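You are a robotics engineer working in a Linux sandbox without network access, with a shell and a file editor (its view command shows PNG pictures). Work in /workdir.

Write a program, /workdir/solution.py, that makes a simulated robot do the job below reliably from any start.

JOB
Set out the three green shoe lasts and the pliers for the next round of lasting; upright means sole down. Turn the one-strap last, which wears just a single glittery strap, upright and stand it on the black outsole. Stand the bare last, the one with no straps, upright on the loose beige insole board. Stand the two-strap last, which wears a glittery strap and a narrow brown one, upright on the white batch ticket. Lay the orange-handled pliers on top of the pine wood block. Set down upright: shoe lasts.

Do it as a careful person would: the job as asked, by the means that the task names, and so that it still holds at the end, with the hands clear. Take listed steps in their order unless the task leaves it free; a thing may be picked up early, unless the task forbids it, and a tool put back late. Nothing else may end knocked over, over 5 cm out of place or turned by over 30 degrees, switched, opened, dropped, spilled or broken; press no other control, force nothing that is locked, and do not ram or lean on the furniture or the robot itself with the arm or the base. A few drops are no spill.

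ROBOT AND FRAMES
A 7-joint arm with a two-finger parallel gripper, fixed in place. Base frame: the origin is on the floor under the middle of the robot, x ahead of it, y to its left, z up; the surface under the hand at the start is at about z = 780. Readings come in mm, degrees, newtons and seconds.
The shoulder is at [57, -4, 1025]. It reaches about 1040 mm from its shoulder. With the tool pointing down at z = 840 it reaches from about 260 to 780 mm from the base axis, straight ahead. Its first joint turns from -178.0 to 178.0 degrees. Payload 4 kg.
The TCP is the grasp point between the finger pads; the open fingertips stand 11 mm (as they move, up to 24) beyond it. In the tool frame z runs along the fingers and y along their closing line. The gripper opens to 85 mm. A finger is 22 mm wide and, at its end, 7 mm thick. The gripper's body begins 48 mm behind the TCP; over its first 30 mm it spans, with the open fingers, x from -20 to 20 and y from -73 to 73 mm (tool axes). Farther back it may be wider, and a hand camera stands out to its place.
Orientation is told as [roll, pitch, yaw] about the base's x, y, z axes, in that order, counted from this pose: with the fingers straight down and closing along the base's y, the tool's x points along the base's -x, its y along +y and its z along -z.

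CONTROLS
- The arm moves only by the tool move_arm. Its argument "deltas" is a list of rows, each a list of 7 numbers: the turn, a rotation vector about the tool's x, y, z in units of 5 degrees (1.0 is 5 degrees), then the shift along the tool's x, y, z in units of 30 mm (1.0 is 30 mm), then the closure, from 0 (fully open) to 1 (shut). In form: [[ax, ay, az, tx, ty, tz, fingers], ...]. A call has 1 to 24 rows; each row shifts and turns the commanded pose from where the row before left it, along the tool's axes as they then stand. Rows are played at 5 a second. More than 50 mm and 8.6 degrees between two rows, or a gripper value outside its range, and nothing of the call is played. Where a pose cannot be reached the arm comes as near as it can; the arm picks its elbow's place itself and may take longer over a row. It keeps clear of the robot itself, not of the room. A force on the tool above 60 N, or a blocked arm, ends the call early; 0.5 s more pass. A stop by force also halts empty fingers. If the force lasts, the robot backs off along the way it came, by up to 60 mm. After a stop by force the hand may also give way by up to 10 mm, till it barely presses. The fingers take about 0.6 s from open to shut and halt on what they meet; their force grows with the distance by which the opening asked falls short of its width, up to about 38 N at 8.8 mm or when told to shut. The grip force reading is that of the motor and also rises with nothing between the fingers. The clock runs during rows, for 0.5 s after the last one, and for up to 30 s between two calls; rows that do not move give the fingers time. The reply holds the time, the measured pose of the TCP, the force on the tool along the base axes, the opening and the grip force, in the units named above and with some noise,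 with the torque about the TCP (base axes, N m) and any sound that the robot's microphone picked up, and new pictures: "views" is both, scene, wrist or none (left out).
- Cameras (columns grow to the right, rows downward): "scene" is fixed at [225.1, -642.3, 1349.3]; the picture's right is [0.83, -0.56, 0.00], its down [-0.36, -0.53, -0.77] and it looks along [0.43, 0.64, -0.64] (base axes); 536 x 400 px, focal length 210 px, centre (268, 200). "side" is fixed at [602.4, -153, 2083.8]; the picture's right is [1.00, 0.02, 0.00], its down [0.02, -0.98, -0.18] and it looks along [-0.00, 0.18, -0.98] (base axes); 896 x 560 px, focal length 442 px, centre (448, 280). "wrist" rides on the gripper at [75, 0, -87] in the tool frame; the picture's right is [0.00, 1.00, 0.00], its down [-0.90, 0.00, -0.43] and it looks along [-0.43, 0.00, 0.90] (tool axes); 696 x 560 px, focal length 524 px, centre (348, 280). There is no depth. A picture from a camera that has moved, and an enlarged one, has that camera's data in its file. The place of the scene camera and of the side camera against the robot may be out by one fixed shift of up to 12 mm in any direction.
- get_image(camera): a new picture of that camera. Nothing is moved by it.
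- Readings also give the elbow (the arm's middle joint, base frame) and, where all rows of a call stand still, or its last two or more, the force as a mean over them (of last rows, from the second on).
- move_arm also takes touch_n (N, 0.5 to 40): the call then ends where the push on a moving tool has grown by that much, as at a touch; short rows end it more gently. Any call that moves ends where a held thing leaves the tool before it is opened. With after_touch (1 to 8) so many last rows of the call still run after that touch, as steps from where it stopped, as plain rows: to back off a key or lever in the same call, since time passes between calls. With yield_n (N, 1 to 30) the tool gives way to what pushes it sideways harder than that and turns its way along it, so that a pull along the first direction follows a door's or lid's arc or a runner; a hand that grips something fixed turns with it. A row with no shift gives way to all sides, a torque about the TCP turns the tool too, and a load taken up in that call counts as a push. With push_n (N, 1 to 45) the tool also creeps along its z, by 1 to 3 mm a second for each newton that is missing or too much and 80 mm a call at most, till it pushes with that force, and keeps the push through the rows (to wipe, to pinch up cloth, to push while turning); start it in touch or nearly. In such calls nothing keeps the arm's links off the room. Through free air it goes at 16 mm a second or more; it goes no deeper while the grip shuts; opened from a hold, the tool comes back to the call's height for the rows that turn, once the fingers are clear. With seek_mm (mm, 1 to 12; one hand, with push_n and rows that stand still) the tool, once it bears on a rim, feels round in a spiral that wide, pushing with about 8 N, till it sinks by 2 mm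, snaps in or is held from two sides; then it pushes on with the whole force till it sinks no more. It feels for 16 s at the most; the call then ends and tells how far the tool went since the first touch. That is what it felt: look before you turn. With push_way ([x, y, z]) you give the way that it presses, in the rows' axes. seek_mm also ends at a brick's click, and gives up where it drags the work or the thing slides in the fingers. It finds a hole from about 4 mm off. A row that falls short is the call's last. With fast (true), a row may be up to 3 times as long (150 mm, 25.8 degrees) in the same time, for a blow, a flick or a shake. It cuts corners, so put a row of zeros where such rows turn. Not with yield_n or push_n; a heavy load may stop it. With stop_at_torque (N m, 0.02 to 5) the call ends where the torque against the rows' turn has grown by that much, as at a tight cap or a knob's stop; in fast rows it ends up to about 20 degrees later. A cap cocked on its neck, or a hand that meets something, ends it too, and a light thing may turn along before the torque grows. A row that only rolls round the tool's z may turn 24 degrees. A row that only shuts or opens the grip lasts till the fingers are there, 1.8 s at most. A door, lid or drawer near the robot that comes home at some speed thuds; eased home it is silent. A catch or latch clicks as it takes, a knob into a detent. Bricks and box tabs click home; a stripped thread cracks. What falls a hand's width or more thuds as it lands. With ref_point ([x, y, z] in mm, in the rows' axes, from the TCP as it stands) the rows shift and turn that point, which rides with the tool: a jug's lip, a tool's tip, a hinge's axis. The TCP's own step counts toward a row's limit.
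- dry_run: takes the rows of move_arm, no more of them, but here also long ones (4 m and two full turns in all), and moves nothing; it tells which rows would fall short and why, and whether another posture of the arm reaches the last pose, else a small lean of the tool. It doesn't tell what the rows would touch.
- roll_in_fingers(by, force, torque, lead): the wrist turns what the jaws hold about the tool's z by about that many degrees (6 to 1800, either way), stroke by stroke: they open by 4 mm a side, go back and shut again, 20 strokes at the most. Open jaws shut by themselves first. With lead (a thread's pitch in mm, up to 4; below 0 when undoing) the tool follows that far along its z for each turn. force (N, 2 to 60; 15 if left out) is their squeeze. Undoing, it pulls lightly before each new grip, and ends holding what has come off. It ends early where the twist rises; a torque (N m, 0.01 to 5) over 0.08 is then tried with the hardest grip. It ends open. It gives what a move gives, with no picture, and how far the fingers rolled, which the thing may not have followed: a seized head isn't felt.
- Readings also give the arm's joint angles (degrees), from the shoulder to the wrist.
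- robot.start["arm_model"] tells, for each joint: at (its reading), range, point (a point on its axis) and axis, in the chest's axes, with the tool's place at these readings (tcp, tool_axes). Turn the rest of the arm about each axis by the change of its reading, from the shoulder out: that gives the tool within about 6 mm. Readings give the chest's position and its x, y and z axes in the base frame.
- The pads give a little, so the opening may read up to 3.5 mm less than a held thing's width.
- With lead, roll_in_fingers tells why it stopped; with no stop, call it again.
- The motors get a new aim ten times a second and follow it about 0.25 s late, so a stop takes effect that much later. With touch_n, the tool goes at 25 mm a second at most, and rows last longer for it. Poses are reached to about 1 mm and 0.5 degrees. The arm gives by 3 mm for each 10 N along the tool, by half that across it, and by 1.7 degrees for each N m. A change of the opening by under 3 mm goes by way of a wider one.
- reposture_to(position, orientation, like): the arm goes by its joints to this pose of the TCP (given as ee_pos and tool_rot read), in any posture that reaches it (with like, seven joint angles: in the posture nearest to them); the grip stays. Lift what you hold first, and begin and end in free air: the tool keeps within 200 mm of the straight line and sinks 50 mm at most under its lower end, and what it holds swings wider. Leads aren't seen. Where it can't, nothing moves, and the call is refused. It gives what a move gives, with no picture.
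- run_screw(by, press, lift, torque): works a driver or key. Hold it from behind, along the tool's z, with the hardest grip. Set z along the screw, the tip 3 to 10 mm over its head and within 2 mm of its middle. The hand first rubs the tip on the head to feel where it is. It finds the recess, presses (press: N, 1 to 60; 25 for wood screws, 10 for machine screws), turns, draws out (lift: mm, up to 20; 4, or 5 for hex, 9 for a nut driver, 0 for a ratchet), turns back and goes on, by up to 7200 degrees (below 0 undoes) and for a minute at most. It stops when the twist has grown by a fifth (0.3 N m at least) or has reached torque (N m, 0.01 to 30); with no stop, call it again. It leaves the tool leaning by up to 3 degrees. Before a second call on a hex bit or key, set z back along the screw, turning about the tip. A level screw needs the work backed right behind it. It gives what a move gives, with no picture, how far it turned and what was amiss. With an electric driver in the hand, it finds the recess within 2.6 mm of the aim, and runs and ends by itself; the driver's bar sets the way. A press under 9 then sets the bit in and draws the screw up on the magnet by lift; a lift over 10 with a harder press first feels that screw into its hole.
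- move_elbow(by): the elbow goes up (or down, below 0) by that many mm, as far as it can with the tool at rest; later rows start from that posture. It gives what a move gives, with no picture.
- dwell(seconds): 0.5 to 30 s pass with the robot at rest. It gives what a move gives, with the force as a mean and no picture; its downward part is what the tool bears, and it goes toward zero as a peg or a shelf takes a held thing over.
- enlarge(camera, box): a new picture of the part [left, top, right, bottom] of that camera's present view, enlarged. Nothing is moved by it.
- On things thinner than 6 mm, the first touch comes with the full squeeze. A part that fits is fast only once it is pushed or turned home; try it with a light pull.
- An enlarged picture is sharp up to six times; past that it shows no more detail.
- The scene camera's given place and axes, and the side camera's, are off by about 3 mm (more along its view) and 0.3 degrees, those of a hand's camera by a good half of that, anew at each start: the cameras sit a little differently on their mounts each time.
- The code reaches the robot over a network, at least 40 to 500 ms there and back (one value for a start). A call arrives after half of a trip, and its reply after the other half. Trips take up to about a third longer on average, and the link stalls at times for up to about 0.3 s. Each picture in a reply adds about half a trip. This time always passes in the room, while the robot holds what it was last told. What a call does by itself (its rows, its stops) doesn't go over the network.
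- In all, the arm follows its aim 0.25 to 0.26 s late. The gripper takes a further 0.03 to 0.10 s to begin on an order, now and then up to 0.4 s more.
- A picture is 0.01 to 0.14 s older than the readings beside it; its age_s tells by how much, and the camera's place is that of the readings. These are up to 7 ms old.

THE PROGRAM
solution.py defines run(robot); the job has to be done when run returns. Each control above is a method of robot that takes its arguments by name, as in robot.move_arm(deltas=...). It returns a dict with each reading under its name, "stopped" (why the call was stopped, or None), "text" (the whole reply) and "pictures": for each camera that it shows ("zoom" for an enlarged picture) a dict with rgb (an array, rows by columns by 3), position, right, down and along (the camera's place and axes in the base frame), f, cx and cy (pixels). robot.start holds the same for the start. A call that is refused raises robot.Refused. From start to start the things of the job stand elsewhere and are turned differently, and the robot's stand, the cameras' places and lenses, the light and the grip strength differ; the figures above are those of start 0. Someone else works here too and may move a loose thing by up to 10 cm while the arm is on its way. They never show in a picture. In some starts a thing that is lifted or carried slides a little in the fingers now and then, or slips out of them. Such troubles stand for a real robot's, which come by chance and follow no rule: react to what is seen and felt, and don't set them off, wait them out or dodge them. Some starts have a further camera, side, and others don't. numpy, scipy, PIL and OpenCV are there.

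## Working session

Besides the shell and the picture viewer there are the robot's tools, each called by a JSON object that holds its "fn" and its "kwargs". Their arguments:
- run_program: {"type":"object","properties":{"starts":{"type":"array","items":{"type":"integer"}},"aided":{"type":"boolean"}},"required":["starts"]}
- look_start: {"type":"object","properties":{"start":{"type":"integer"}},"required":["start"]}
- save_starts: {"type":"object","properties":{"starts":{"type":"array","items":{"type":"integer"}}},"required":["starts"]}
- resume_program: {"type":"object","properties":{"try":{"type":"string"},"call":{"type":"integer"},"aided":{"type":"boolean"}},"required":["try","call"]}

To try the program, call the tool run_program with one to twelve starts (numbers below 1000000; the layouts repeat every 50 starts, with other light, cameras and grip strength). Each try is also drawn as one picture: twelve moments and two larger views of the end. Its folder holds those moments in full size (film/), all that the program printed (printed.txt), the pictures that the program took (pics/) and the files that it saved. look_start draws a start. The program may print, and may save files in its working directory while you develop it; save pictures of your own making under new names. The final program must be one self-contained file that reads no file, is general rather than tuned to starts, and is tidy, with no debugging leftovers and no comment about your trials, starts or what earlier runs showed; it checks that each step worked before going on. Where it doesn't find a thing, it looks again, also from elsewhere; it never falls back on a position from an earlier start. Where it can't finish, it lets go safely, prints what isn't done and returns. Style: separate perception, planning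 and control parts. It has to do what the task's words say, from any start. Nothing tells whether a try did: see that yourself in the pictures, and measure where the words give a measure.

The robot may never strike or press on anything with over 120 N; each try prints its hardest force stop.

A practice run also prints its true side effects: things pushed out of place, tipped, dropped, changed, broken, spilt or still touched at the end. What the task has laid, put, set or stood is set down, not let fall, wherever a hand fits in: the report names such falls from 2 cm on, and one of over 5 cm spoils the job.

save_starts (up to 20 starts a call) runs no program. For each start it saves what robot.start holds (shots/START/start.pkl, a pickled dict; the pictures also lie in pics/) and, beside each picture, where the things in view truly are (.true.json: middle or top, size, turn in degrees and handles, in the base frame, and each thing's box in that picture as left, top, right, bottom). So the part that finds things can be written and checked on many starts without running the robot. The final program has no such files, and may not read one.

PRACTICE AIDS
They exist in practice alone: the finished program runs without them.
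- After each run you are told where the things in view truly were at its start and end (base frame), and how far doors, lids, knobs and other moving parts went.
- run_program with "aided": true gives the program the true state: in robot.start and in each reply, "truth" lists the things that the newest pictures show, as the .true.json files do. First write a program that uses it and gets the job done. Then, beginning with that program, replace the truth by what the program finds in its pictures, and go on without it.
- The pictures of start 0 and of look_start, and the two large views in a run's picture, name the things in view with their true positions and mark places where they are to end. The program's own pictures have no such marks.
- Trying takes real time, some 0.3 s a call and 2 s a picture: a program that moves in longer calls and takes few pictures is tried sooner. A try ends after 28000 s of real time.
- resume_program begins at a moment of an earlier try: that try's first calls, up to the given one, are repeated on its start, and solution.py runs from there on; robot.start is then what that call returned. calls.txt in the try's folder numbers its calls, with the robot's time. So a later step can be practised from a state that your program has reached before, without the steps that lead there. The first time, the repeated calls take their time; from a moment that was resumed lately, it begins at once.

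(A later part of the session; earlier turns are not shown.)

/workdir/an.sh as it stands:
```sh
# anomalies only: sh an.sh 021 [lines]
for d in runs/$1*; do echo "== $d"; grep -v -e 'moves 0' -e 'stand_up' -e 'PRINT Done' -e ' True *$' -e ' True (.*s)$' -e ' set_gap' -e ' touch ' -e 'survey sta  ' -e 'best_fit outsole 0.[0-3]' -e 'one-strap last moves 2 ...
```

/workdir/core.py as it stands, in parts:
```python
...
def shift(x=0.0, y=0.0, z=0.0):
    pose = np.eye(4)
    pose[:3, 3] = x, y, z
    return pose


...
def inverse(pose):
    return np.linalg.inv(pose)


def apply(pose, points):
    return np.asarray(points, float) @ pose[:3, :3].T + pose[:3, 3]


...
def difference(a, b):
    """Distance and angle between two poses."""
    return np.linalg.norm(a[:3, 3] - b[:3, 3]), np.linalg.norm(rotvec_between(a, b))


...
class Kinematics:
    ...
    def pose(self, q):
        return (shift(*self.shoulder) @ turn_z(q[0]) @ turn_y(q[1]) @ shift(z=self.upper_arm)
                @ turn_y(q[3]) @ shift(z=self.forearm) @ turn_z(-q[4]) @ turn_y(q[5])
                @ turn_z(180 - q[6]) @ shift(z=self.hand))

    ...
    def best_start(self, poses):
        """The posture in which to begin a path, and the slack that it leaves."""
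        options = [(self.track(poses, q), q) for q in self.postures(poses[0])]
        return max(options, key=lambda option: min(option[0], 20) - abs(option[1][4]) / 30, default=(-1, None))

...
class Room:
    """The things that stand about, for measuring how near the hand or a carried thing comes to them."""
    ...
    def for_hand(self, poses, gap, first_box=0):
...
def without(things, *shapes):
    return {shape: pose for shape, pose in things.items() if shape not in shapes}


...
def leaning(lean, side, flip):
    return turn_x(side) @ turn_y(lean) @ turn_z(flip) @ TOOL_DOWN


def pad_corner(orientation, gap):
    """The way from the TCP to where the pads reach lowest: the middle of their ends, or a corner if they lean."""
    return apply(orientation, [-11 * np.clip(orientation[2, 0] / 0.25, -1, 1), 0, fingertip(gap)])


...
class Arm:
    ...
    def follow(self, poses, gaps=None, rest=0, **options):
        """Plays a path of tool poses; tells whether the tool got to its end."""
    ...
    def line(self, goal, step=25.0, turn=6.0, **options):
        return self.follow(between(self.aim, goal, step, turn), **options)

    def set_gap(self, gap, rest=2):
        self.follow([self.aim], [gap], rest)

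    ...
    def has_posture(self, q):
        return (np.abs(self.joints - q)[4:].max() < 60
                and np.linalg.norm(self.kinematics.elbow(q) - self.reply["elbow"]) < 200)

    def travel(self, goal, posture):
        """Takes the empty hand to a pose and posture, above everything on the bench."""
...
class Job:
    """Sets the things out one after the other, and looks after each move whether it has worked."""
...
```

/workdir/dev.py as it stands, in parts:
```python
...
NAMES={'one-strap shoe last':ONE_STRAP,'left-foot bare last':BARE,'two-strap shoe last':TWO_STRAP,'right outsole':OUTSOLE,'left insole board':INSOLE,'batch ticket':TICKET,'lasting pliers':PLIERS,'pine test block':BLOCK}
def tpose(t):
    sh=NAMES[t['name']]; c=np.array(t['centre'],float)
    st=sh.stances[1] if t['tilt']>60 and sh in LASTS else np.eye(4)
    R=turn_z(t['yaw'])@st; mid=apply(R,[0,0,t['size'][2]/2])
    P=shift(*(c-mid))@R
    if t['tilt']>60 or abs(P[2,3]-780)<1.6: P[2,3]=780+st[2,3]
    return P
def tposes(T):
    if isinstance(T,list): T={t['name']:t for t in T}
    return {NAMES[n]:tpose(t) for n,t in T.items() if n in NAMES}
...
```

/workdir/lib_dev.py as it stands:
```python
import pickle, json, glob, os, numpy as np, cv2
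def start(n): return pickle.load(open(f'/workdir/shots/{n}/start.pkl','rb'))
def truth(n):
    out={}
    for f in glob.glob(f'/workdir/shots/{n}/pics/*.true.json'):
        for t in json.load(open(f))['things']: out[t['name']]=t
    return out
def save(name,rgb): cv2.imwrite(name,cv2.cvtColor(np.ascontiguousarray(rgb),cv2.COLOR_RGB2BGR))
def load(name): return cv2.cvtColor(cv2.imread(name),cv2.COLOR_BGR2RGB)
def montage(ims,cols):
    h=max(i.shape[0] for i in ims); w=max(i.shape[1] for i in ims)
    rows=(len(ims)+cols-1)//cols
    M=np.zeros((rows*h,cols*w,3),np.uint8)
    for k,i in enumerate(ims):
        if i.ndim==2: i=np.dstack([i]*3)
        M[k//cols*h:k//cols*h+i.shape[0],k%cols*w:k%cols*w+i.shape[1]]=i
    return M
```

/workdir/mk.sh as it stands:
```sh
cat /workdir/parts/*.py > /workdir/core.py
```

```bash
cd /workdir && cat parts/c_perception.py parts/f_lookout.py
```

```text
# ----------------------------------------------------------------------------
# Perception: the shapes are drawn into the wrist pictures and moved till they fit
# ----------------------------------------------------------------------------

CAMERA_IN_TOOL = shift(75, 0, -87) @ turn_y(-25.66) @ turn_z(90)

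Fit = namedtuple("Fit", "shape pose agreement seen")


def ramp(value, zero, one):
    return np.clip((value - zero) / (one - zero), 0, 1)


def disc(radius):
    return cv2.getStructuringElement(cv2.MORPH_ELLIPSE, (2 * max(1, round(radius)) + 1,) * 2)


def surroundings(shape, drawn, pixel):
    """The pixels by which a fit is judged: the ticket's own paper, for the others also a rim round them."""
    return (cv2.erode(drawn, disc(2 / pixel)) if shape is TICKET else cv2.dilate(drawn, disc(10 / pixel))) > 0


class Camera:
    """A pinhole camera, and the drawing of shapes as it sees them."""

    def __init__(self, pose, focal, centre, size):
        self.pose, self.focal, self.centre, self.size = pose, focal, np.asarray(centre, float), size
        self.place, self.from_base = pose[:3, 3], inverse(pose)

    def project(self, points):
        local = apply(self.from_base, points)
        return self.centre - 0.5 + self.focal * local[..., :2] / np.maximum(local[..., 2:], 10)

    def point_at(self, pixel, z):
        ray = self.pose[:3, :3] @ [*((np.asarray(pixel) + 0.5 - self.centre) / self.focal), 1]
        return self.place + ray * (z - self.place[2]) / min(ray[2], -0.05)

    def pixel_size(self, point):
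        return max(apply(self.from_base, point)[2], 100) / self.focal

    def draw(self, shape, pose):
        """A picture with 2 where the shape shows its colour and 1 on the rest of it."""
        quads = apply(pose, shape.quads)
        rays = quads.mean(1) - self.place
        facing = np.flatnonzero(np.einsum("ij,ij->i", shape.normals @ pose[:3, :3].T, rays) < 0)
        if shape in LASTS:
            facing = facing[np.argsort(-np.linalg.norm(rays[facing], axis=1))]
        else:
            facing = facing[::-1]
        picture = np.zeros(self.size[::-1], np.uint8)
        for corners, painted in zip(np.round(16 * self.project(quads[facing])).astype(np.int32), shape.painted[facing]):
            cv2.fillConvexPoly(picture, corners, 2 if painted else 1, shift=4)
        return picture

    def window(self, middle, reach, scale):
        """The camera of a reduced square cut-out, so many pixels to each side of the middle."""
        half = int(np.ceil(reach * scale))
        return Camera(self.pose, self.focal * scale, (self.centre - 0.5 - middle) * scale + half, (2 * half, 2 * half))


class View:
    """A wrist picture, sorted into the colours of the things."""

    def __init__(self, picture, gap, tints):
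        pose = np.eye(4)
        pose[:3] = np.transpose([picture[key] for key in ("right", "down", "along", "position")])
        self.rgb = np.asarray(picture["rgb"], np.float32)
        self.camera = Camera(pose, picture["f"], (picture["cx"], picture["cy"]), self.rgb.shape[1::-1])
        self.clear = ~self.finger_mask(gap)
        self.tints, self.maps = tints, {}
        tints.append(self.finger_tint())

    def finger_tint(self):
        """The colour of the grey fingers; its median over all pictures is the camera's colour cast."""
        finger = np.median(self.rgb[cv2.erode(np.uint8(~self.clear), disc(25)) > 0], axis=0)
        sample = np.vstack([self.rgb[~self.clear & (np.abs(self.rgb - finger).max(2) < 10)], finger]).mean(0) + 0.1
        return sample / sample.mean()

    def finger_mask(self, gap):
        mask = np.zeros(self.camera.size[::-1], np.uint8)
        tool = self.camera.pose @ inverse(CAMERA_IN_TOOL)
        for part in hand_boxes(gap)[:6]:
            corners = self.camera.project(apply(tool, box_corners(part[:6] + part[6] * np.tile([-1, 1], 3))))
            cv2.fillConvexPoly(mask, cv2.convexHull(corners.astype(np.int32)), 1)
        return cv2.dilate(mask, disc(5)) > 0

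    def colour(self, name):
        """How surely each pixel shows this colour, from 0 to 1."""
        if name not in self.maps:
            self.maps[name] = self.sort(name).astype(np.float32)
        return self.maps[name]

    def sort(self, name):
        rgb = self.rgb / np.float32(np.median(self.tints, axis=0))
        hue, saturation, value = cv2.split(cv2.cvtColor(cv2.GaussianBlur(rgb, (0, 0), 1), cv2.COLOR_RGB2HSV))
        chroma = saturation * value
        pixel = self.camera.pixel_size(self.camera.point_at(self.camera.centre, BENCH_Z))
        if name == "olive":
            return ramp(hue, 50, 58) * ramp(hue, 100, 88) * ramp(chroma, 11, 18) * ramp(saturation, .06, .12)
        if name == "tan":
            glare = ramp(value, 225, 245)
            return (ramp(hue, 22, 28) * ramp(hue - 22 * glare, 54, 48) * ramp(saturation + .13 * glare, .2, .27)
                    * ramp(value, 50, 70))
        if name == "orange":
            narrow = cv2.morphologyEx(saturation, cv2.MORPH_TOPHAT, disc(10 / pixel))
            strips = (ramp(hue, 22, 28) * ramp(hue, 47, 42) * ramp(saturation, .3, .44) * ramp(narrow, .05, .11)
                      * ramp(value, 55, 75))
            whole = cv2.morphologyEx(strips, cv2.MORPH_CLOSE, disc(3.5 / pixel))  # a gleam splits a sleeve in two
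            return cv2.morphologyEx(whole, cv2.MORPH_OPEN, disc(2.5 / pixel))
        if name == "yellow":
            return ramp(hue, 39, 43) * ramp(hue, 60, 54) * ramp(saturation, .5, .6) * ramp(value, 55, 75)
        if name == "black":
            small = cv2.resize(np.where(self.clear, value, 255), None, fx=.25, fy=.25, interpolation=cv2.INTER_AREA)
            ground = cv2.resize(cv2.morphologyEx(small, cv2.MORPH_CLOSE, disc(14 / pixel)), self.camera.size)
            return ramp(value / (ground + 1), .8, .68) * ramp(saturation, .24, .16) * ramp(value, 150, 125)
        if name == "edge":
            return ramp(cv2.morphologyEx(np.log(value + 5), cv2.MORPH_GRADIENT, disc(3)), .18, .3)
        grey = cv2.GaussianBlur(rgb[..., :2].mean(2), (0, 0), .6)
        paper = cv2.morphologyEx(grey, cv2.MORPH_CLOSE, disc(max(2, 2.5 / pixel)))
        plain = cv2.erode(ramp(saturation, .22, .16) * ramp(paper, 90, 120), disc(3 / pixel))
        return ramp(1 - grey / (paper + 1), .025, .11) * plain

    def cut(self, colour, point, reach, pixel, hidden):
        """A cut-out round a point, with pixels of about this size: its camera, the colour and what is in sight."""
        size = self.camera.pixel_size(point)
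        scale = min(1.0, size / pixel)
        camera = self.camera.window(self.camera.project(point), reach / size, scale)
        warp = np.c_[scale * np.eye(2), camera.centre - 0.5 - scale * (self.camera.centre - 0.5)]
        shown = cv2.warpAffine(cv2.GaussianBlur(self.colour(colour), (0, 0), 0.7 / scale), warp, camera.size)
        known = cv2.warpAffine(np.uint8(self.clear), warp, camera.size, flags=cv2.INTER_NEAREST)
        for shape, pose in hidden.items():
            known[cv2.dilate(camera.draw(shape, pose), disc(3 / pixel)) > 0] = 0
        return camera, shown, known.astype(np.float32)

    def refine(self, shape, pose, hidden):
        """The best fit that comes of sliding and turning a shape a little from a pose."""
        def moved(x, y, yaw, start=pose):
            return shift(*(start[:3, 3] + [x, y, 0])) @ turn_z(yaw) @ shift(*-start[:3, 3]) @ start

        pixel = 0.9 if shape.slender else 1.6
        area = apply(pose, shape.middle), shape.radius + 50, pixel, hidden
        camera, shown, known = self.cut(shape.colour, *area)
        evidence = (2 * shown - 1) * known
        simplex = np.vstack([np.zeros(3), np.diag([5, 5, 3])])
        best = minimize(lambda numbers: -evidence[camera.draw(shape, moved(*numbers)) == 2].sum(), simplex[0],
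                        method="Nelder-Mead", options=dict(initial_simplex=simplex, xatol=.3, fatol=1e9, maxfev=150))
        pose = moved(*best.x)
        drawn = camera.draw(shape, pose)
        expected = cv2.GaussianBlur(np.float32(drawn == 2), (0, 0), 0.7)
        zone = known * surroundings(shape, drawn, pixel)
        agreement = (np.minimum(expected, shown) * zone).sum() / ((np.maximum(expected, shown) * zone).sum() + 1)
        if shape is OUTSOLE:  # shadows and glare can be as dark, but they have no sharp outline
            outline = known * (drawn > cv2.erode(drawn, disc(1)))
            edges = self.cut("edge", *area)[1]
            agreement *= ramp((edges * outline).sum() / (outline.sum() + 1), .35, .7)
        return Fit(shape, pose, agreement, (expected * known).sum() / (expected.sum() + 1))

    def guesses(self, shape, point, hidden, level, reach=110):
        """Rough poses of a shape round a point, the likeliest first."""
        pixel = 2.0 if shape is TICKET else 2.5 if shape.slender else 4.5
        camera, shown, known = self.cut(shape.colour, point, shape.radius + reach + 25, pixel, hidden)
        shown = cv2.GaussianBlur(shown, (0, 0), 1.0)
        evidence, middle = (shown - 0.4) * known, camera.project(point)
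        stamp = camera.window(middle, (shape.radius + 25) / camera.pixel_size(point), 1.0)
        found = []
        for stance, yaw in product(shape.stances, range(0, 360, 6 if shape.slender else 12)):
            pose = shift(z=level) @ on_bench(0, 0, yaw) @ stance
            pose = shift(*(point - apply(pose, shape.middle))[:2]) @ pose
            drawn = stamp.draw(shape, pose)
            inside = np.float32(drawn == 2)
            around = np.float32(surroundings(shape, drawn, pixel)) * (1 - inside)
            scores = cv2.matchTemplate(evidence, inside / (inside.sum() + 1) - around / (around.sum() + 1), cv2.TM_CCORR)
            _, score, _, corner = cv2.minMaxLoc(scores)
            offset = np.array(corner) - (np.array(scores.shape[::-1]) - 1) / 2
            start = apply(pose, shape.middle)
            found.append((score, shift(*(camera.point_at(camera.project(start) + offset, start[2]) - start)) @ pose))
        found.sort(key=lambda entry: -entry[0])
        picked = []
        for score, pose in found:
            if score > max(0.15, 0.8 * found[0][0]) and all(difference(pose, other)[1] > 40 for other in picked):
                picked.append(pose)
        return picked[:4]

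    def spots(self, shape, hidden):
        """The places on the bench's level that show most of a shape's colour."""
        point = self.camera.point_at(self.camera.centre, BENCH_Z)
        size = self.camera.pixel_size(point)
        camera, shown, known = self.cut(shape.colour, point, size * max(self.camera.size) / 2, 5.0, hidden)
        amount = cv2.GaussianBlur(shown * known, (0, 0), 6)
        spots = []
        while len(spots) < 5 and amount.max() > (0.06 if shape.slender else 0.25):
            peak = cv2.minMaxLoc(amount)[3]
            cv2.circle(amount, peak, 22, 0, -1)
            spots.append(camera.point_at(peak, BENCH_Z + shape.middle[2]))
        return [spot for spot in spots if 300 < np.hypot(*spot[:2]) < 1250]

    def search(self, shape, hidden, spots=None, level=0):
        """Fits of a shape anywhere in the picture, or round the given spots."""
        return [self.refine(shape, pose, hidden) for spot in (self.spots(shape, hidden) if spots is None else spots)
                for pose in self.guesses(shape, spot, hidden, level)]


def quality(fit):
    return fit.agreement * min(1, fit.seen + 0.2)


def is_upright(pose):
    return tilt(pose) < 20


def top_of(shape, pose):
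    return apply(pose, shape.corners)[:, 2].max()


def middle_of(shape, pose):
    return apply(pose, shape.middle)


def is_on_target(shape, things):
    """Whether a thing stands or lies squarely on the thing that the job names for it."""
    target = TARGETS[shape]
    pose = inverse(things[target]) @ things[shape]
    if shape is PLIERS:
        return (np.abs(apply(pose, [PLIERS_BALANCE / 2, 0, 0])[:2]) < [45, 17]).all() and pose[2, 3] > 20
    if shape is TWO_STRAP:
        return is_upright(pose) and (np.abs(pose[:2, 3]) < [36, 22]).all()
    return is_upright(pose) and (np.abs(pose[:2, 3]) < [16, 11]).all() and abs(heading(pose)) < 8


class Unfinished(Exception):
    """A step of the job cannot be done."""


# Camera places for looking the bench over: radius, height, outward slant and azimuths.
SURVEYS = [(510, 1340, 13, range(-66, 100, 27)), (640, 1230, 24, range(-76, 100, 22)), (480, 1230, 0, range(-70, 106, 35))]
# Close looks at one thing: distance and sideways slant.
CLOSE_LOOKS = [(390, 0), (400, 20), (400, -20), (520, 0)]
# Agreement between shape and picture that is fair, and one that leaves no doubt.
FAIR = {"olive": .7, "tan": .8, "black": .62, "ink": .45, "orange": .5, "yellow": .45}
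SURE = {"olive": .83, "tan": .9, "black": .88, "ink": .55, "orange": .68, "yellow": .45}


class Lookout:
    """Takes the camera round and keeps the poses of the things up to date."""

    def __init__(self, arm, planner):
        self.arm, self.planner = arm, planner
        self.things, self.tints = {}, []

    def view(self):
        return View(self.arm.picture(), self.arm.gap, self.tints)

    def view_from(self, viewpoint):
        if viewpoint:
            self.arm.travel(*viewpoint)
        return self.view()

    def close_view(self, point, look=CLOSE_LOOKS[0]):
        return self.view_from(self.planner.close_viewpoint(point, *look))

    def covering(self, shape):
        """The known things that may hide part of a shape."""
        top = top_of(shape, self.things.get(shape, on_bench(0, 0, 0)))
        return {other: pose for other, pose in without(self.things, shape).items()
                if other in LASTS or top_of(other, pose) > top + 5}

    def survey(self, wanted):
        """Looks the bench over, from other places again if need be, till the wanted things are found."""
        for radius, height, slant, azimuths in SURVEYS:
            if self.arm.joints[0] > 10:
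                azimuths = azimuths[::-1]
            views = [self.view_from(self.planner.viewpoint(azimuth, radius, height, slant)) for azimuth in azimuths]
            for group in (LASTS, [STAPLER], [BLOCK, INSOLE], [PLIERS], [OUTSOLE], [TICKET]):
                self.identify([shape for shape in group if shape in wanted and shape not in self.things], views)
            if all(shape in self.things or shape is STAPLER for shape in wanted):
                return

    def identify(self, shapes, views):
        """Gives each of these like shapes its best fit; a doubtful one has to bear a closer look."""
        fits = [fit for shape in shapes for view in views for fit in view.search(shape, self.covering(shape))]
        looked = []
        for fit in sorted(fits, key=quality, reverse=True):
            shape, point = fit.shape, middle_of(fit.shape, fit.pose)
            taken = [middle_of(other, self.things[other]) for other in self.things if other.colour == shape.colour]
            if shape in self.things or any(np.linalg.norm(point - place) < 50 for place in taken + looked):
                continue
            if quality(fit) < SURE[shape.colour]:
                if shape is STAPLER or len(looked) > 3 or quality(fit) < FAIR[shape.colour] / 3:
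                    continue
                view = self.close_view(point)
                fit = max((found for other in shapes if other not in self.things
                           for found in self.search(view, other, [point])), key=quality, default=None)
                if fit is None or quality(fit) < FAIR[shape.colour]:
                    looked.append(point)
                    continue
            self.things[fit.shape] = fit.pose

    def best_fit(self, view, shape, reach=260):
        """The best fit where the thing was last; unless that leaves no doubt, the best one within reach of there."""
        pose, hidden = self.things[shape], self.covering(shape)
        local, point = view.refine(shape, pose, hidden), middle_of(shape, pose)
        if local.agreement >= SURE[shape.colour] and local.seen > 0.4 and difference(local.pose, pose)[0] < 10:
            return local
        spots = [point] + [spot for spot in view.spots(shape, hidden) if 60 < np.linalg.norm(spot - point) < reach]
        fits = [fit for fit in self.search(view, shape, spots) if np.linalg.norm(middle_of(shape, fit.pose) - point) < reach]
        if shape is not PLIERS or self.is_borne(local.pose):
            fits.append(local)
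        return max(fits, key=lambda fit: quality(fit) + 0.02 * (fit is local), default=local._replace(agreement=0))

    def search(self, view, shape, spots):
        """Fits of a thing round the given spots; the pliers may lie on the block, and may have come open."""
        hidden = self.covering(shape)
        if shape is not PLIERS:
            return view.search(shape, hidden, spots)
        fits = []
        for form in [PLIERS, *PLIERS.other_forms]:
            found = view.search(form, hidden, spots)
            if BLOCK in self.things:
                found += view.search(form, without(hidden, BLOCK), spots, level=35)
            fits += [fit._replace(shape=PLIERS) for fit in found if self.is_borne(fit.pose)]
            if any(quality(fit) >= SURE["orange"] for fit in fits):
                break
        return fits

    def is_borne(self, pliers):
        """Whether the pliers' height goes with their place: up on the block, or beside it on the bench."""
        over = BLOCK in self.things and (np.abs((inverse(self.things[BLOCK]) @ pliers)[:2, 3]) < [75, 40]).all()
        return over == (pliers[2, 3] > BENCH_Z + 20)

    def follow_up(self, view, shape, least_seen):
        """Takes over the new place of a thing that has clearly moved; tells whether it has."""
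        fit = self.best_fit(view, shape, reach=140)
        distance, angle = difference(fit.pose, self.things[shape])
        moved = fit.agreement >= SURE[shape.colour] and fit.seen >= least_seen and (distance > 8 or angle > 5)
        if moved:
            self.things[shape] = fit.pose
        return moved

    def follow_bystanders(self, view, subject):
        for shape, pose in without(self.things, subject, STAPLER).items():
            if view.refine(shape, pose, self.covering(shape)).seen > 0.9:
                self.follow_up(view, shape, 0.8)

    def still_there(self, shape):
        """Whether a look from where the hand is bears out the known pose of a thing."""
        pose = self.things[shape]
        view, hidden = self.view(), self.covering(shape)
        fit = max((view.refine(form, pose, hidden) for form in [shape, *shape.other_forms]), key=quality)
        along, across, _ = np.abs((middle_of(shape, fit.pose) - middle_of(shape, pose)) @ turn_z(heading(pose))[:3, :3])
        return fit.agreement > 0.8 * FAIR[shape.colour] and along < 10 and across < 6 and difference(pose, fit.pose)[1] < 5

    def locate(self, shape):
        """Measures a thing from close by; looks from other sides, and then all over, if it doesn't show."""
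        for _ in range(2):
            if shape not in self.things:
                self.survey([shape])
            for look in CLOSE_LOOKS if shape in self.things else []:
                view = self.close_view(middle_of(shape, self.things[shape]), look)
                fit = self.best_fit(view, shape)
                if fit.agreement >= FAIR[shape.colour] and fit.seen > (0.7 if shape is PLIERS else 0.4):
                    self.things[shape] = fit.pose
                    self.follow_bystanders(view, shape)
                    return view
            self.things.pop(shape, None)
        raise Unfinished(f"the {shape.name} cannot be found")
```

```bash
cd /workdir && cat dev.py tmp/p.py exp_last.py solution.py; ls runs | tail -30
```

```text
import sys; sys.path.insert(0,'/workdir')
from core import *
from lib_dev import start,truth,save,load,montage,pickle,glob,json,os
np.set_printoptions(precision=1,suppress=True,linewidth=170)
NAMES={'one-strap shoe last':ONE_STRAP,'left-foot bare last':BARE,'two-strap shoe last':TWO_STRAP,'right outsole':OUTSOLE,'left insole board':INSOLE,'batch ticket':TICKET,'lasting pliers':PLIERS,'pine test block':BLOCK}
def tpose(t):
    sh=NAMES[t['name']]; c=np.array(t['centre'],float)
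    st=sh.stances[1] if t['tilt']>60 and sh in LASTS else np.eye(4)
    R=turn_z(t['yaw'])@st; mid=apply(R,[0,0,t['size'][2]/2])
    P=shift(*(c-mid))@R
    if t['tilt']>60 or abs(P[2,3]-780)<1.6: P[2,3]=780+st[2,3]
    return P
def tposes(T):
    if isinstance(T,list): T={t['name']:t for t in T}
    return {NAMES[n]:tpose(t) for n,t in T.items() if n in NAMES}
def views(pat='runs/0*/views.pkl'):
    for f in sorted(glob.glob('/workdir/'+pat)):
        log,T=pickle.load(open(f,'rb')); yield f.split('/')[-2],log,T
def proj(pic,P):
    d=np.asarray(P,float)-pic['position']; z=d@pic['along']
    return np.stack([pic['cx']+pic['f']*(d@pic['right'])/z,pic['cy']+pic['f']*(d@pic['down'])/z],-1)-.5
from dev import *
from tmp.s import Pool,time
def gdesc(g):
    z=-g[:3,2]; return 'l%d s%d %s'%(round(np.degrees(np.arcsin(z[0]))),round(np.degrees(np.arctan2(z[1],z[2]))),'T' if g[0,0]>0 else 'H')
def one(n):
    P=tposes(truth(n)); pl=Planner(Kinematics(start(n))); s='%2d '%n; t0=time.time()
    if len(P)<8: return s+'missing %s'%[x.name for x in NAMES.values() if x not in P]
    r=pl.roll(ONE_STRAP,P)
    if r is None: s+='NOROLL'; P[ONE_STRAP]=on_bench(*P[ONE_STRAP][:2,3],heading(P[ONE_STRAP]))
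    else:
        R=Room(without(P,ONE_STRAP)); g=inverse(P[ONE_STRAP])@r.grip
        s+='roll %d,%d,%d c%d/%d'%(round(np.degrees(np.arcsin(g[1,2]))),round(wrap(heading(r.end)-heading(P[ONE_STRAP]))),(inverse(P[ONE_STRAP])@r.end)[0,3],R.for_thing(ONE_STRAP,[r.end]),R.for_hand(r.path,60)); P[ONE_STRAP]=r.end
    for sh in TARGETS:
        t=pl.transfer(sh,P,goals(sh,P)); p=P[sh]
        if t is None:
            t=pl.stopover(sh,P)
            if t: s+=' |%s VIA %s'%(sh.name[:3],gdesc(t.grip.pose)); P[sh]=t.goal; p=P[sh]; t=pl.transfer(sh,P,goals(sh,P))
        if t is None: s+=' |%s NONE r%d a%d->r%d'%(sh.name[:3],np.hypot(*p[:2,3]),wrap(heading(p)-np.degrees(np.arctan2(p[1,3],p[0,3]))),np.hypot(*P[TARGETS[sh]][:2,3])); P[sh]=goals(sh,P)[0][1]
        else:
            c=pl.carry(sh,inverse(t.grip.pose),p@t.grip.pose,t.goal,P,60)
            s+=' |%s %s h%d'%(sh.name[:3],gdesc(t.grip.pose),max(x[2,3] for x in c[1])-(t.goal@t.grip.pose)[2,3]+.5)+(' y%d'%round(wrap(heading(t.goal)-heading(P[TARGETS[sh]]))) if sh in(TWO_STRAP,PLIERS) else '')+(' p%d'%round(tilt(t.goal)) if sh is PLIERS else ''); P[sh]=t.goal
    return s+' %ds'%(time.time()-t0)
if __name__=='__main__':
  with Pool(2) as p:
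    for s in p.imap(one,eval(sys.argv[1])): print(s)
import core
from dev import *
def run(robot):
    job=core.Job(robot); arm=job.arm; K=arm.kinematics; out=open('log.txt','w')
    def log(*a): print(*a,file=out,flush=True)
    def tr():
        for cam in ('wrist','scene'):
            o=robot.get_image(camera=cam); t=[t for t in o['truth'] if t['name']=='left-foot bare last']
            if t: return t[0]
    t=tr(); P=tpose(t); home=P.copy(); itself=Room({BARE:np.eye(4)})
    for lean,x,low in TRIALS:
        t=tr() or t; P=tpose(t); P[2,3]=780
        if t['tilt']>20: log('fell'); return
        best=None; w=np.interp(low,[28,62],[69,47])
        for flip in (180,0):
            turn=leaning(lean,0,flip); g=shift(*([x,0,low]-pad_corner(turn,w)))@turn; tool=P@g
            hover=tool@shift(z=-45)
            s,q=K.best_start([hover,tool,shift(z=25)@tool])
            if s>6 and itself.for_hand([g],w,8)>2 and best is None: best=s,q,tool,hover,g
        if best is None: continue
        s,q,tool,hover,g=best
        arm.closure=0
        if difference(arm.aim,hover)[1]>35 or not arm.has_posture(q): arm.line(shift(z=40)@arm.aim); arm.travel(shift(z=40)@hover,q)
        arm.line(hover,rest=2)
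        touched=not arm.line(tool,8,touch_n=4,rest=1); short=(inverse(tool)@arm.pose)[2,3]
        if touched: arm.line(arm.aim@shift(z=-1.5),rest=1)
        tool=arm.aim; g=inverse(P)@tool
        arm.set_gap(0,rest=3); g1=arm.gap; dz=arm.pose[2,3]-tool[2,3]; fz=arm.force[2]; F=arm.reply['finger_force']
        ok=arm.line(shift(z=25)@tool,6,rest=1)
        g2=arm.gap
        if ok: ok=arm.follow([shift(15,0,25)@tool,shift(-15,0,25)@tool]*10+[shift(0,0,25)@tool],rest=3)
        t=tr() or t
        log('l%d x%d z%d'%(lean,x,low),'c%d'%itself.for_hand([g],w,6),'short %.0f'%short if touched else '','ok' if ok else 'LOST','gap %.1f %.1f %.1f'%(g1,g2,arm.gap),'F%d dz %.1f fz %.0f'%(F,dz,fz),'tilt',t['tilt'],'d',(apply(inverse(P),t['centre'])-[0,0,75]).round())
        back=home@g
        if ok: arm.line(shift(z=25)@back); arm.line(back,5,touch_n=5)
        arm.set_gap(85); arm.line(arm.aim@shift(z=-45))
TRIALS=[(l,x,z) for l,zs in ((40,(12,20,28)),(30,(15,22,29)),(20,(24,33)),(10,(25,36)),(-12,(32,)),(-25,(38,)),(-38,(44,))) for z in zs for x in ((-17,-25) if l>0 else (-12,-20,-28,-36))]
import sys; sys.path.insert(0,'/workdir')
from exp_last import run
016_start0
016_start14
016_start24
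016_start8
017_start1
017_start8
018_start1
018_start8
019_start12
019_start17
020_start17
020_start9
021_start0
021_start10
021_start16
021_start19
021_start24
021_start8
022_start1
022_start11
022_start13
022_start2
022_start3
022_start4
022_start5
022_start6
022_start7
022_start9
023_start11
023_start3
```

```bash
cd /workdir && cat runs/023_start11/log.txt; echo; cat runs/023_start3/log.txt; sh an.sh 022_start3 30; sh an.sh 022_start4 14; sh an.sh 022_start11 14; sh an.sh 022_start7 14
```

```text
l40 x-17 z12 c7  ok gap 73.2 73.2 73.2 F23 dz -0.1 fz 0 tilt 7 d [-3. -0.  1.]
l40 x-25 z12 c1  ok gap 71.3 71.3 69.4 F22 dz 1.6 fz 1 tilt 3 d [ 0. -4. -6.]
l40 x-17 z20 c12  ok gap 71.5 71.5 70.7 F23 dz 0.6 fz 1 tilt 1 d [ 4.  2. -4.]
l40 x-25 z20 c7  ok gap 70.2 70.2 70.2 F22 dz -0.3 fz 0 tilt 0 d [1. 1. 1.]
l40 x-17 z28 c18  ok gap 69.4 69.4 69.4 F22 dz 0.3 fz -0 tilt 0 d [ 2. -0.  1.]
l40 x-25 z28 c13  ok gap 67.8 67.8 67.0 F22 dz 0.4 fz -0 tilt 22 d [  5.  -0. -14.]
l30 x-17 z15 c3  ok gap 72.3 72.3 71.5 F22 dz -0.2 fz -1 tilt 3 d [ 3.  0. -3.]
l30 x-25 z15 c0 short 0 ok gap 69.3 69.3 69.3 F22 dz -0.5 fz 0 tilt 1 d [-2.  0.  0.]
l30 x-17 z22 c7  ok gap 71.8 71.8 71.8 F23 dz -0.1 fz 1 tilt 0 d [-2. -2. -1.]
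l30 x-25 z22 c3  ok gap 67.9 67.9 67.0 F22 dz 1.0 fz 1 tilt 10 d [ 7. -2. -8.]
l30 x-17 z29 c14  ok gap 68.2 68.2 68.2 F22 dz 1.2 fz 1 tilt 0 d [-1.  1. -1.]
l30 x-25 z29 c9  ok gap 66.1 65.1 62.7 F23 dz 2.8 fz 1 tilt 17 d [  6.  -0. -17.]
l20 x-17 z24 c4  LOST gap 69.9 69.9 57.6 F22 dz 1.2 fz -1 tilt 0 d [  1.   7. -25.]
l20 x-25 z24 c0  ok gap 68.9 68.9 68.9 F22 dz -0.1 fz 2 tilt 0 d [-1. -3. -1.]
l20 x-17 z33 c11  ok gap 66.7 66.7 66.7 F22 dz -0.0 fz 2 tilt 0 d [ 0. -3. -2.]
l20 x-25 z33 c6  ok gap 65.0 64.9 64.9 F22 dz 0.3 fz 2 tilt 18 d [ 2. -2. -8.]
l10 x-17 z25 c-1  ok gap 71.3 71.3 70.7 F22 dz 0.5 fz 1 tilt 13 d [-8. -0. -1.]
l10 x-25 z25 c0 short -5 ok gap 67.7 65.5 65.5 F23 dz 0.0 fz 1 tilt 3 d [ 2.  1. -7.]
l10 x-17 z36 c7  ok gap 63.6 47.2 45.3 F22 dz 3.1 fz 2 tilt 0 d [  1.  -1. -25.]
l10 x-25 z36 c5  ok gap 64.8 64.3 64.3 F23 dz -1.1 fz 0 tilt 11 d [ 3. -1. -5.]

l-25 x-12 z38 c-2  LOST gap 62.7 0.0 0.0 F24 dz 1.7 fz 2 tilt 0 d [ -1.   2. -25.]
l-25 x-20 z38 c0 short -7 ok gap 59.9 59.6 59.6 F24 dz 0.0 fz 0 tilt 5 d [ 0.  3. -4.]
l-25 x-28 z38 c0 short -3 ok gap 59.9 59.9 59.9 F24 dz -0.3 fz 0 tilt 3 d [ 1. -0. -3.]
l-25 x-36 z38 c-2  ok gap 60.5 60.2 60.2 F25 dz 2.6 fz 3 tilt 2 d [ 0.  0. -3.]
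l-38 x-12 z44 c0 short -4 LOST gap 56.5 0.1 0.1 F24 dz -0.7 fz 0 tilt 0 d [ -0.   2. -25.]
l-38 x-20 z44 c0 short -4 LOST gap 55.8 39.0 0.2 F24 dz 0.0 fz 1 tilt 0 d [ -2.   3. -25.]
l-38 x-28 z44 c0 short -3 ok gap 55.5 46.7 35.4 F24 dz 0.5 fz 1 tilt 0 d [  1.   3. -25.]
l-38 x-36 z44 c0 short -3 ok gap 56.2 56.2 56.2 F25 dz 0.2 fz -0 tilt 3 d [ 1. -0. -4.]
== runs/022_start3
 57 163   stop: the held thing left the tool [255, 780, 885] [0, 5, 12] 0.0
 62 172 best_fit bare last 0.96 seen 1.00 [249 790 780] y115 t0 d8 
 70 190 reach_in False 
 79 211   stop: the held thing left the tool [258, 780, 885] [1, 5, 9] 0.0
 84 219 best_fit bare last 0.95 seen 1.00 [250 789 780] y118 t0 d9 
 92 238 reach_in False 
101 260   stop: the held thing left the tool [254, 757, 925] [-0, 0, -0] 0.1
106 267 best_fit bare last 0.95 seen 1.00 [252 781 780] y125 t0 d9 
113 285   stop: the held thing left the tool [263, 765, 905] [0, 0, 0] 0.1
125 310   stop: the held thing left the tool [265, 767, 905] [-0, -0, 0] 0.0
137 336   stop: the held thing left the tool [266, 770, 885] [-0, 3, 9] 0.1
150 362 reach_in False 
160 382 reach_in False 
170 404 reach_in False 
189 446 set_out two moves 2 (6s)
220 520   stop: the held thing left the tool [268, 763, 908] [-0, 1, 1] 0.1
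232 545   stop: the held thing left the tool [274, 764, 895] [1, 0, 1] 0.0
244 570   stop: the held thing left the tool [271, 770, 890] [-2, 3, 6] 0.0
257 596 reach_in False 
267 616 reach_in False 
277 637 reach_in False 
287 658 reach_in False 
297 679 reach_in False 
307 700 reach_in False 
317 720 reach_in False 
322 731 PRINT Not done: the bare last on the insole board, as it would not stay there.
322 731 END one [ 1 -1  4] y0 t0; bar [251 287   0] y107 t0; two [9 1 0] y0 t0; pli [-8  1 35] y179 t0;
== runs/022_start4
 24  94 survey sta ; pli err [-7.8  2.9  0. ] 0 (55s)
 70 216   TRUE left insole board [484, 645, 804] 9.0 -> [482, 645, 804] 15.0 0
 70 216   stop: the held thing left the tool [555, 577, 939] [-2, 1, -0] 0.0
 75 226 best_fit bare last 0.94 seen 1.00 [553 527 780] y5 t0 d62 
 83 251 reach_in False 
 93 276 reach_in False 
103 302 reach_in False 
113 328 reach_in False 
123 354 reach_in False 
133 380 reach_in False 
143 405 reach_in False 
153 431 reach_in False 
163 458 reach_in False 
174 484 reach_in False 
== runs/022_start11
 59 189   stop: the held thing left the tool [381, 601, 891] [0, -0, 0] 0.1
 64 198 best_fit bare last 0.97 seen 0.98 [382 587 780] y-138 t0 d18 
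 73 222   TRUE left insole board [127, 515, 804] 159.0 -> [117, 510, 804] 151.0 0
 73 222   stop: the held thing left the tool [174, 531, 892] [-1, 0, 10] 5.2
 78 230 best_fit bare last 0.92 seen 1.00 [168 536 780] y150 t0 d15 
 78 230 locate bare last [168 536 780] y150 t0 err [ 1.6  5.3 -5. ] 0 
 84 248 reach_in False 
 86 251 locate bare last [168 536 780] y150 t0 err [ 2.2  5.6 -5. ] 0 
 92 267 reach_in False 
 94 270 locate bare last [168 535 780] y149 t0 err [ 1.5  5.8 -5. ] 1 
100 284 reach_in False 
102 287 locate bare last [169 535 780] y150 t0 err [ 1.2  5.9 -5. ] 0 
108 302 reach_in False 
110 305 locate bare last [168 535 780] y149 t0 err [ 2.2  6.  -5. ] 1 
== runs/022_start7
 15  28 survey two err [ 5. -3.  0.] 0; sta ; pin err [-2.7  4.9  0. ] 179 (48s)
 54 162   reposture
 59 174   stop: the arm was blocked [494, 727, 876] [-0, 0, -5] 41.7
 68 193 best_fit bare last 0.93 seen 1.00 [529 723 780] y32 t0 d13 
 84 235   OUT OF REACH [136, 605, 917] [68, 76, -36, 7, 4, 118, 132]
 86 237   OUT OF REACH [136, 602, 930] [67, 74, -36, 10, 4, 117, 131]
 89 241 set_out bare last moves 2 (11s)
136 350 END one [-1 -2  4] y1 t0; bar [-3 -3  4] y0 t0; two [13 -1  0] y-1 t0; pli [ 9 -1 35] y2 t0;
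```

```bash
cd /workdir && grep -n -B3 -m2 'reach_in False' runs/022_start4/log.txt | cut -c1-220; grep -n -B3 -m2 'reach_in False' runs/022_start3/log.txt| cut -c1-220; grep -n -B3 -m1 'reach_in False' runs/022_start11/log.txt| cut -c1-220; sed -n '80,84p' runs/022_start4/calls.txt | cut -c1-300; ls runs/022_start4
```

```text
13- 70 216   stop: stopped in row 5: the held thing left the tool; the commanded pose is now the measured one [555.3, 577.8, 939.3] [-2.9, 1.8, -0.5] 0.0
14- 75 226 best_fit bare last 0.94 seen 1.00 [553 527 780] y5 t0 d62 
15- 79 241 approach bare last l-15 s0 T True
16: 83 251 reach_in False 
17- 89 267 approach bare last l-15 s0 T True
18: 93 276 reach_in False 
13- 62 172 best_fit bare last 0.96 seen 1.00 [249 790 780] y115 t0 d8 
14- 66 181 approach bare last l-25 s0 T True
15- 67 186   touch [258.6, 765.8, 840.5] [0.1, -0.1, 1.1] 84.8 None
16: 70 190 reach_in False 
--
20- 84 219 best_fit bare last 0.95 seen 1.00 [250 789 780] y118 t0 d9 
21- 88 229 approach bare last l-25 s0 T True
22- 89 234   touch [259.4, 766.7, 840.6] [-0.9, 0.3, 0.2] 85.2 None
23: 92 238 reach_in False 
17- 78 230 best_fit bare last 0.92 seen 1.00 [168 536 780] y150 t0 d15 
18- 78 230 locate bare last [168 536 780] y150 t0 err [ 1.6  5.3 -5. ] 0 
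19- 80 238 approach bare last l20 s0 T True
20: 84 248 reach_in False 
80 247.1 s move_arm
81 248.7 s move_arm
82 250.0 s move_arm
83 251.4 s move_arm
84 256.8 s move_arm
calls.txt
film
film.png
log.txt
pics
pictures.pkl
printed.txt
solution.py
```

```bash
cd /workdir && sh mk.sh && time OMP_NUM_THREADS=1 ./py tmp/p.py 'range(30)'
```

```text
 0 roll 48,0,88 c19/37 |one l20 s0 H h45 |bar l-25 s0 T h45 |two l-15 s0 T h45 y0 |pli l16 s-1 H h61 y150 p10 5s
 1 roll 48,0,58 c14/62 |one l20 s0 T h45 |bar l-15 s-7 H h45 |two l-15 s0 T h45 y-180 |pli l0 s0 H h45 y0 p0 4s
 2 roll 38,0,29 c19/26 |one l30 s0 H h75 |bar l12 s0 T h45 |two l12 s0 T h45 y0 |pli l24 s-1 H h61 y135 p10 5s
 3 roll 48,0,58 c14/16 |one l20 s0 H h45 |bar l-25 s0 T h75 |two l12 s0 T h45 y0 |pli l0 s0 H h45 y0 p0 4s
 4 roll 48,12,9 c16/37 |one l20 s0 T h110 |bar l-25 s0 T h75 |two l-15 s0 T h45 y165 |pli l24 s-1 H h61 y135 p10 5s
 5 roll 48,0,29 c9/16 |one l20 s0 T h75 |bar l20 s0 H h75 |two l-15 s0 T h45 y0 |pli l0 s0 T h45 y-15 p0 12s
 6 roll 48,0,0 c73/23 |one l20 s0 T h45 |bar l20 s0 T h75 |two l20 s0 T h45 y15 |pli l16 s-1 H h61 y-150 p10 2s
 7 roll 48,0,0 c34/64 |one l20 s0 H h45 |bar l-45 s14 T h75 |two l-15 s0 T h45 y0 |pli l16 s-1 H h61 y0 p10 5s
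 8 roll 38,0,0 c58/88 |one l20 s0 T h45 |bar l-15 s7 T h75 |two l-15 s0 T h45 y0 |pli VIA l0 s0 H |pli l24 s-1 H h92 y-180 p30 7s
 9 roll 48,0,58 c14/35 |one l20 s0 T h75 |bar l20 s0 T h45 |two l12 s0 T h45 y0 |pli l16 s-1 H h61 y-135 p10 5s
10 roll 48,0,58 c14/16 |one l20 s0 T h75 |bar l-25 s0 T h45 |two l12 s0 T h45 y0 |pli l24 s-1 H h77 y-45 p20 3s
11 roll 48,0,0 c100/57 |one l20 s0 H h45 |bar l20 s0 T h45 |two l20 s0 T h45 y180 |pli l24 s-1 H h61 y-165 p10 5s
12 roll 48,0,29 c22/85 |one l20 s0 T h110 |bar l20 s-7 H h45 |two l-15 s0 T h45 y0 |pli l0 s0 T h45 y-180 p0 4s
13 roll 48,0,88 c18/35 |one l20 s0 H h45 |bar l12 s20 H h45 |two l-15 s0 T h45 y0 |pli l16 s-1 H h61 y-180 p10 4s
14 roll 48,0,0 c62/58 |one l20 s0 H h45 |bar l12 s7 H h45 |two l20 s0 T h45 y0 |pli l8 s0 H h75 y165 p0 13s
15 roll 48,0,0 c15/63 |one l48 s7 H h75 |bar l-15 s0 T h45 |two l-15 s0 T h45 y0 |pli l16 s-1 H h61 y-15 p10 3s
16 roll 48,12,9 c16/37 |one l20 s0 T h150 |bar VIA l12 s0 T |bar l-45 s0 T h45 |two l-15 s0 T h110 y0 |pli l24 s-1 H h61 y-180 p10 14s
17 roll 48,0,29 c15/65 |one l20 s0 T h45 |bar l-15 s0 T h75 |two l-15 s0 T h45 y-45 |pli l24 s-1 H h61 y-135 p10 2s
18 roll 48,12,38 c16/58 |one l20 s0 T h150 |bar l-45 s-7 T h75 |two l-15 s0 T h110 y-180 |pli l24 s-1 H h61 y-45 p10 5s
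19 roll 48,0,0 c57/80 |one l20 s0 T h45 |bar l20 s7 T h75 |two l-15 s0 T h45 y0 |pli l8 s0 H h77 y0 p20 2s
20 roll 48,0,88 c18/41 |one l20 s0 T h150 |bar VIA l-45 s0 T |bar l20 s-14 H h45 |two l-15 s0 T h45 y-180 |pli l16 s-1 H h61 y-165 p10 7s
21 roll 48,0,0 c72/36 |one l20 s0 H h45 |bar l-25 s7 T h45 |two l12 s0 T h45 y0 |pli l16 s-1 H h61 y60 p10 4s
22 roll 48,0,0 c100/86 |one l20 s0 T h45 |bar l12 s7 T h75 |two l-35 s7 T h45 y180 |pli l16 s-1 H h61 y180 p10 3s
23 roll 48,0,29 c55/21 |one l20 s0 H h45 |bar l-25 s-7 H h45 |two l-15 s0 T h45 y0 |pli l16 s-1 T h61 y0 p10 3s
24 roll 48,0,0 c91/28 |one l20 s0 T h110 |bar l20 s0 H h45 |two l20 s0 T h45 y-15 |pli l16 s-1 H h61 y-150 p10 4s
25 roll 48,0,0 c49/61 |one l20 s0 T h45 |bar l20 s14 T h45 |two l20 s0 T h45 y-165 |pli l0 s0 T h45 y0 p0 1s
26 roll 48,12,9 c16/37 |one l20 s0 T h150 |bar l30 s0 H h45 |two l-15 s0 T h45 y-180 |pli l16 s-1 H h126 y-45 p10 10s
27 roll 48,0,58 c13/17 |one l20 s0 T h150 |bar l20 s0 T h45 |two l12 s0 T h45 y0 |pli l16 s-1 H h45 y0 p0 6s
28 roll 48,0,0 c99/68 |one l20 s0 T h45 |bar l-15 s20 H h45 |two l20 s0 T h45 y0 |pli l16 s-1 H h61 y-165 p10 2s
29 roll 48,0,29 c65/22 |one l20 s0 T h75 |bar l-15 s0 T h45 |two l12 s0 T h110 y0 |pli l0 s0 T h75 y0 p0 3s
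real	1m25.836s
user	2m44.908s
sys	0m0.492s
```

```bash
cd /workdir && cat > solution.py <<'E'
import sys; sys.path.insert(0,'/workdir')
import core
from dev import *
def run(robot):
    print(robot.start['text'][:1500])
    print(robot.start['ee_pos'], robot.start['joint angles'], robot.start['elbow'])
E
head -3 runs/022_start4/calls.txt; sed -n '76,82p' runs/022_start4/calls.txt
```

```text
1 5.6 s move_arm
2 8.6 s move_arm
3 8.9 s get_image
76 234.4 s move_arm
77 234.7 s get_image
78 241.4 s move_arm
79 241.7 s get_image
80 247.1 s move_arm
81 248.7 s move_arm
82 250.0 s move_arm
```

{"fn": "resume_program", "kwargs": {"try": "022_start4", "call": 80, "aided": true}}

```text
start 4: the program ran to its end; ended at 241 s after 0 calls; force stops 0; side effects: insole was pushed out of place; bare last is still touched; bare last was dropped, not set down; picture: runs/024_start4/film.png
truly, at the start (base frame, mm): one-strap shoe last middle [842.0, 7.0, 812.0], turned -161.0 degrees; right outsole middle [396.0, 18.0, 782.0], turned -90.0 degrees; left-foot bare last middle [723.0, 403.0, 830.0], turned 73.0 degrees; left insole board middle [484.0, 645.0, 804.0], turned 9.0 degrees; two-strap shoe last middle [743.0, 176.0, 832.0], turned -3.0 degrees; batch ticket middle [527.0, 112.0, 781.0], turned 174.0 degrees; lasting pliers middle [542.0, -146.0, 787.0], turned 112.0 degrees; pine test block middle [865.0, -266.0, 797.0], turned 61.0 degrees; pliers handle middle [530.0, -155.0, 786.0], turned to 1.5 degrees (shut 0.0, open 32.0); air stapler middle [507.0, -506.0, 801.0], turned 99.0 degrees; stapler trigger middle [536.0, -507.0, 800.0], turned to -0.0 degrees (shut 0.0, open 24.0); air coupler middle [392.0, -529.0, 800.0], turned 99.0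 degrees; safety foot middle [612.0, -528.0, 796.0], slid to -0.0 (shut 0.0, open 5.0); magazine cover middle [495.0, -577.0, 799.0], slid to 0.0 (shut 0.0, open 105.0); staple carton middle [505.0, -619.0, 791.0], turned -147.0 degrees
truly, at the end (base frame, mm): one-strap shoe last middle [396.0, 22.0, 836.0], turned -90.0 degrees; right outsole middle [396.0, 18.0, 782.0], turned -90.0 degrees; left-foot bare last middle [523.0, 609.0, 831.0], turned 61.0 degrees; left insole board middle [471.0, 695.0, 809.0], turned 11.0 degrees; two-strap shoe last middle [743.0, 176.0, 832.0], turned -3.0 degrees; batch ticket middle [527.0, 112.0, 781.0], turned 174.0 degrees; lasting pliers middle [542.0, -146.0, 787.0], turned 112.0 degrees; pine test block middle [865.0, -266.0, 797.0], turned 61.0 degrees
truly, parts that move: pliers handle turns from 0 (shut) to 32 (open) degrees: 1.5 at the start, 1.5 to 1.5 on the way, 1.5 at the end; stapler trigger turns from 0 (shut) to 24 (open) degrees: -0 at the start, -0 to -0 on the way, -0 at the end; safety foot slides from 0 (shut) to 5 (open) mm: -0 at the start, -0 to -0 on the way, -0 at the end; magazine cover slides from 0 (shut) to 105 (open) mm: 0 at the start, 0 to 0 on the way, 0 at the end
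time_s: 240.9
ee_pos: [512.9, 535.7, 891.0]
tool_rot: [0.2, 15.2, -178.4]
ft_force: [-0.8, -1.1, 2.5]
wrist_torque: [0.09, 0.06, 0.05]
finger_gap: 85.5
finger_force: 0.2
joint angles: [64.8, 56.4, 27.1, 49.3, -11.6, 67.6, -45.8]
elbow: [215.6, 316.7, 1253.2]
joints allow a turn about the tool's z of: [140.0, -240.0]
chest position: [0.1, -0.1, 1024.8]
chest axes: [[1.0, 0.0, 0.0], [0.0, 1.0, 0.0], [0.0, 0.0, 1.0]]
stopped in row 8: the force on the tool changed by as much as was asked; the commanded pose now lies on the row's line, as far along as the tool got
[512.9, 535.7, 891.0] [64.8, 56.4, 27.1, 49.3, -11.6, 67.6, -45.8] [215.6, 316.7, 1253.2]
```

```bash
cd /workdir && cat > exp_last.py <<'E'
import core
from dev import *
def run(robot):
  job=core.Job(robot); arm=job.arm; K=arm.kinematics; out=open('log.txt','w')
  def log(*a): print(*a,file=out,flush=True)
  for name in ('left-foot bare last','two-strap shoe last'):
    sh=NAMES[name]; log(name)
    def tr():
        for cam in ('wrist','scene'):
            o=robot.get_image(camera=cam); t=[t for t in o['truth'] if t['name']==name]
            if t: return t[0]
    t=tr(); P=tpose(t); home=P.copy(); itself=Room({sh:np.eye(4)}); first=True
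    for lean,side,x,low in TRIALS:
        t=tr() or t; P=tpose(t); P[2,3]=780
        if t['tilt']>20: log('fell'); break
        best=None; w=np.interp(low,[28,62],[69,47])
        for flip in (180,0):
            turn=leaning(lean,side,flip); g=shift(*([x,0,low]-pad_corner(turn,w)))@turn; tool=P@g
            hover=tool@shift(z=-45)
            s,q=K.best_start([hover,tool,shift(z=25)@tool])
            if s>6 and itself.for_hand([g],w,8)>2 and best is None and Room(without(tposes(robot.start['truth']),sh)).for_hand([tool,hover],85)>3: best=s,q,tool,hover,g
        if best is None: continue
        s,q,tool,hover,g=best
        arm.closure=0
        if first or difference(arm.aim,hover)[1]>35 or not arm.has_posture(q): arm.line(shift(z=50)@arm.aim); arm.travel(shift(z=60)@hover,q)
        first=False
        arm.line(hover,rest=2); drift=difference(arm.aim,arm.pose); arm.aim=arm.pose
        touched=not arm.line(tool,8,touch_n=4,rest=1); short=(inverse(tool)@arm.pose)[2,3]
        if touched: arm.line(arm.aim@shift(z=-1.5),rest=1)
        tool=arm.aim; g=inverse(P)@tool
        arm.set_gap(0,rest=3); g1=arm.gap; dz=arm.pose[2,3]-tool[2,3]; fz=arm.force[2]; F=arm.reply['finger_force']
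        ok=arm.line(shift(z=25)@tool,6,rest=1)
        g2=arm.gap
        if ok: ok=arm.follow([shift(15,0,25)@tool,shift(-15,0,25)@tool]*10+[shift(0,0,25)@tool],rest=3)
        t=tr() or t
        log('l%d s%d x%d z%d'%(lean,side,x,low),'c%d'%itself.for_hand([g],w,6),'short %.0f'%short if touched else '','ok' if ok else 'LOST','gap %.1f %.1f %.1f'%(g1,g2,arm.gap),'F%d'%F,'tilt',t['tilt'],'d',(apply(inverse(P),t['centre'])-[0,0,25+t['size'][2]/2]).round(),'drift %.1f %.1f'%drift)
        back=home@g
        if ok: arm.line(shift(z=25)@back); arm.line(back,5,touch_n=5)
        arm.set_gap(85); arm.line(arm.aim@shift(z=-45))
TRIALS=[(-50,0,-38,50),(-50,0,-48,50),(-45,0,-36,47),(-45,0,-44,47),(-45,14,-42,47),(-45,-7,-42,47),(-35,0,-36,43),(-35,0,-44,43),(-35,7,-38,43),(-35,-14,-38,43),(-25,0,-33,39),(-25,7,-33,39),(-25,-14,-33,39),(-15,0,-24,36),(-15,0,-32,36),(-15,20,-30,36),(0,0,-22,32),(0,0,-29,32),(12,0,-22,28),(12,14,-22,28),(20,0,-20,25)]
E
cat > solution.py <<'E'
import sys; sys.path.insert(0,'/workdir')
from exp_last import run
E
```

```text
(no output)
```

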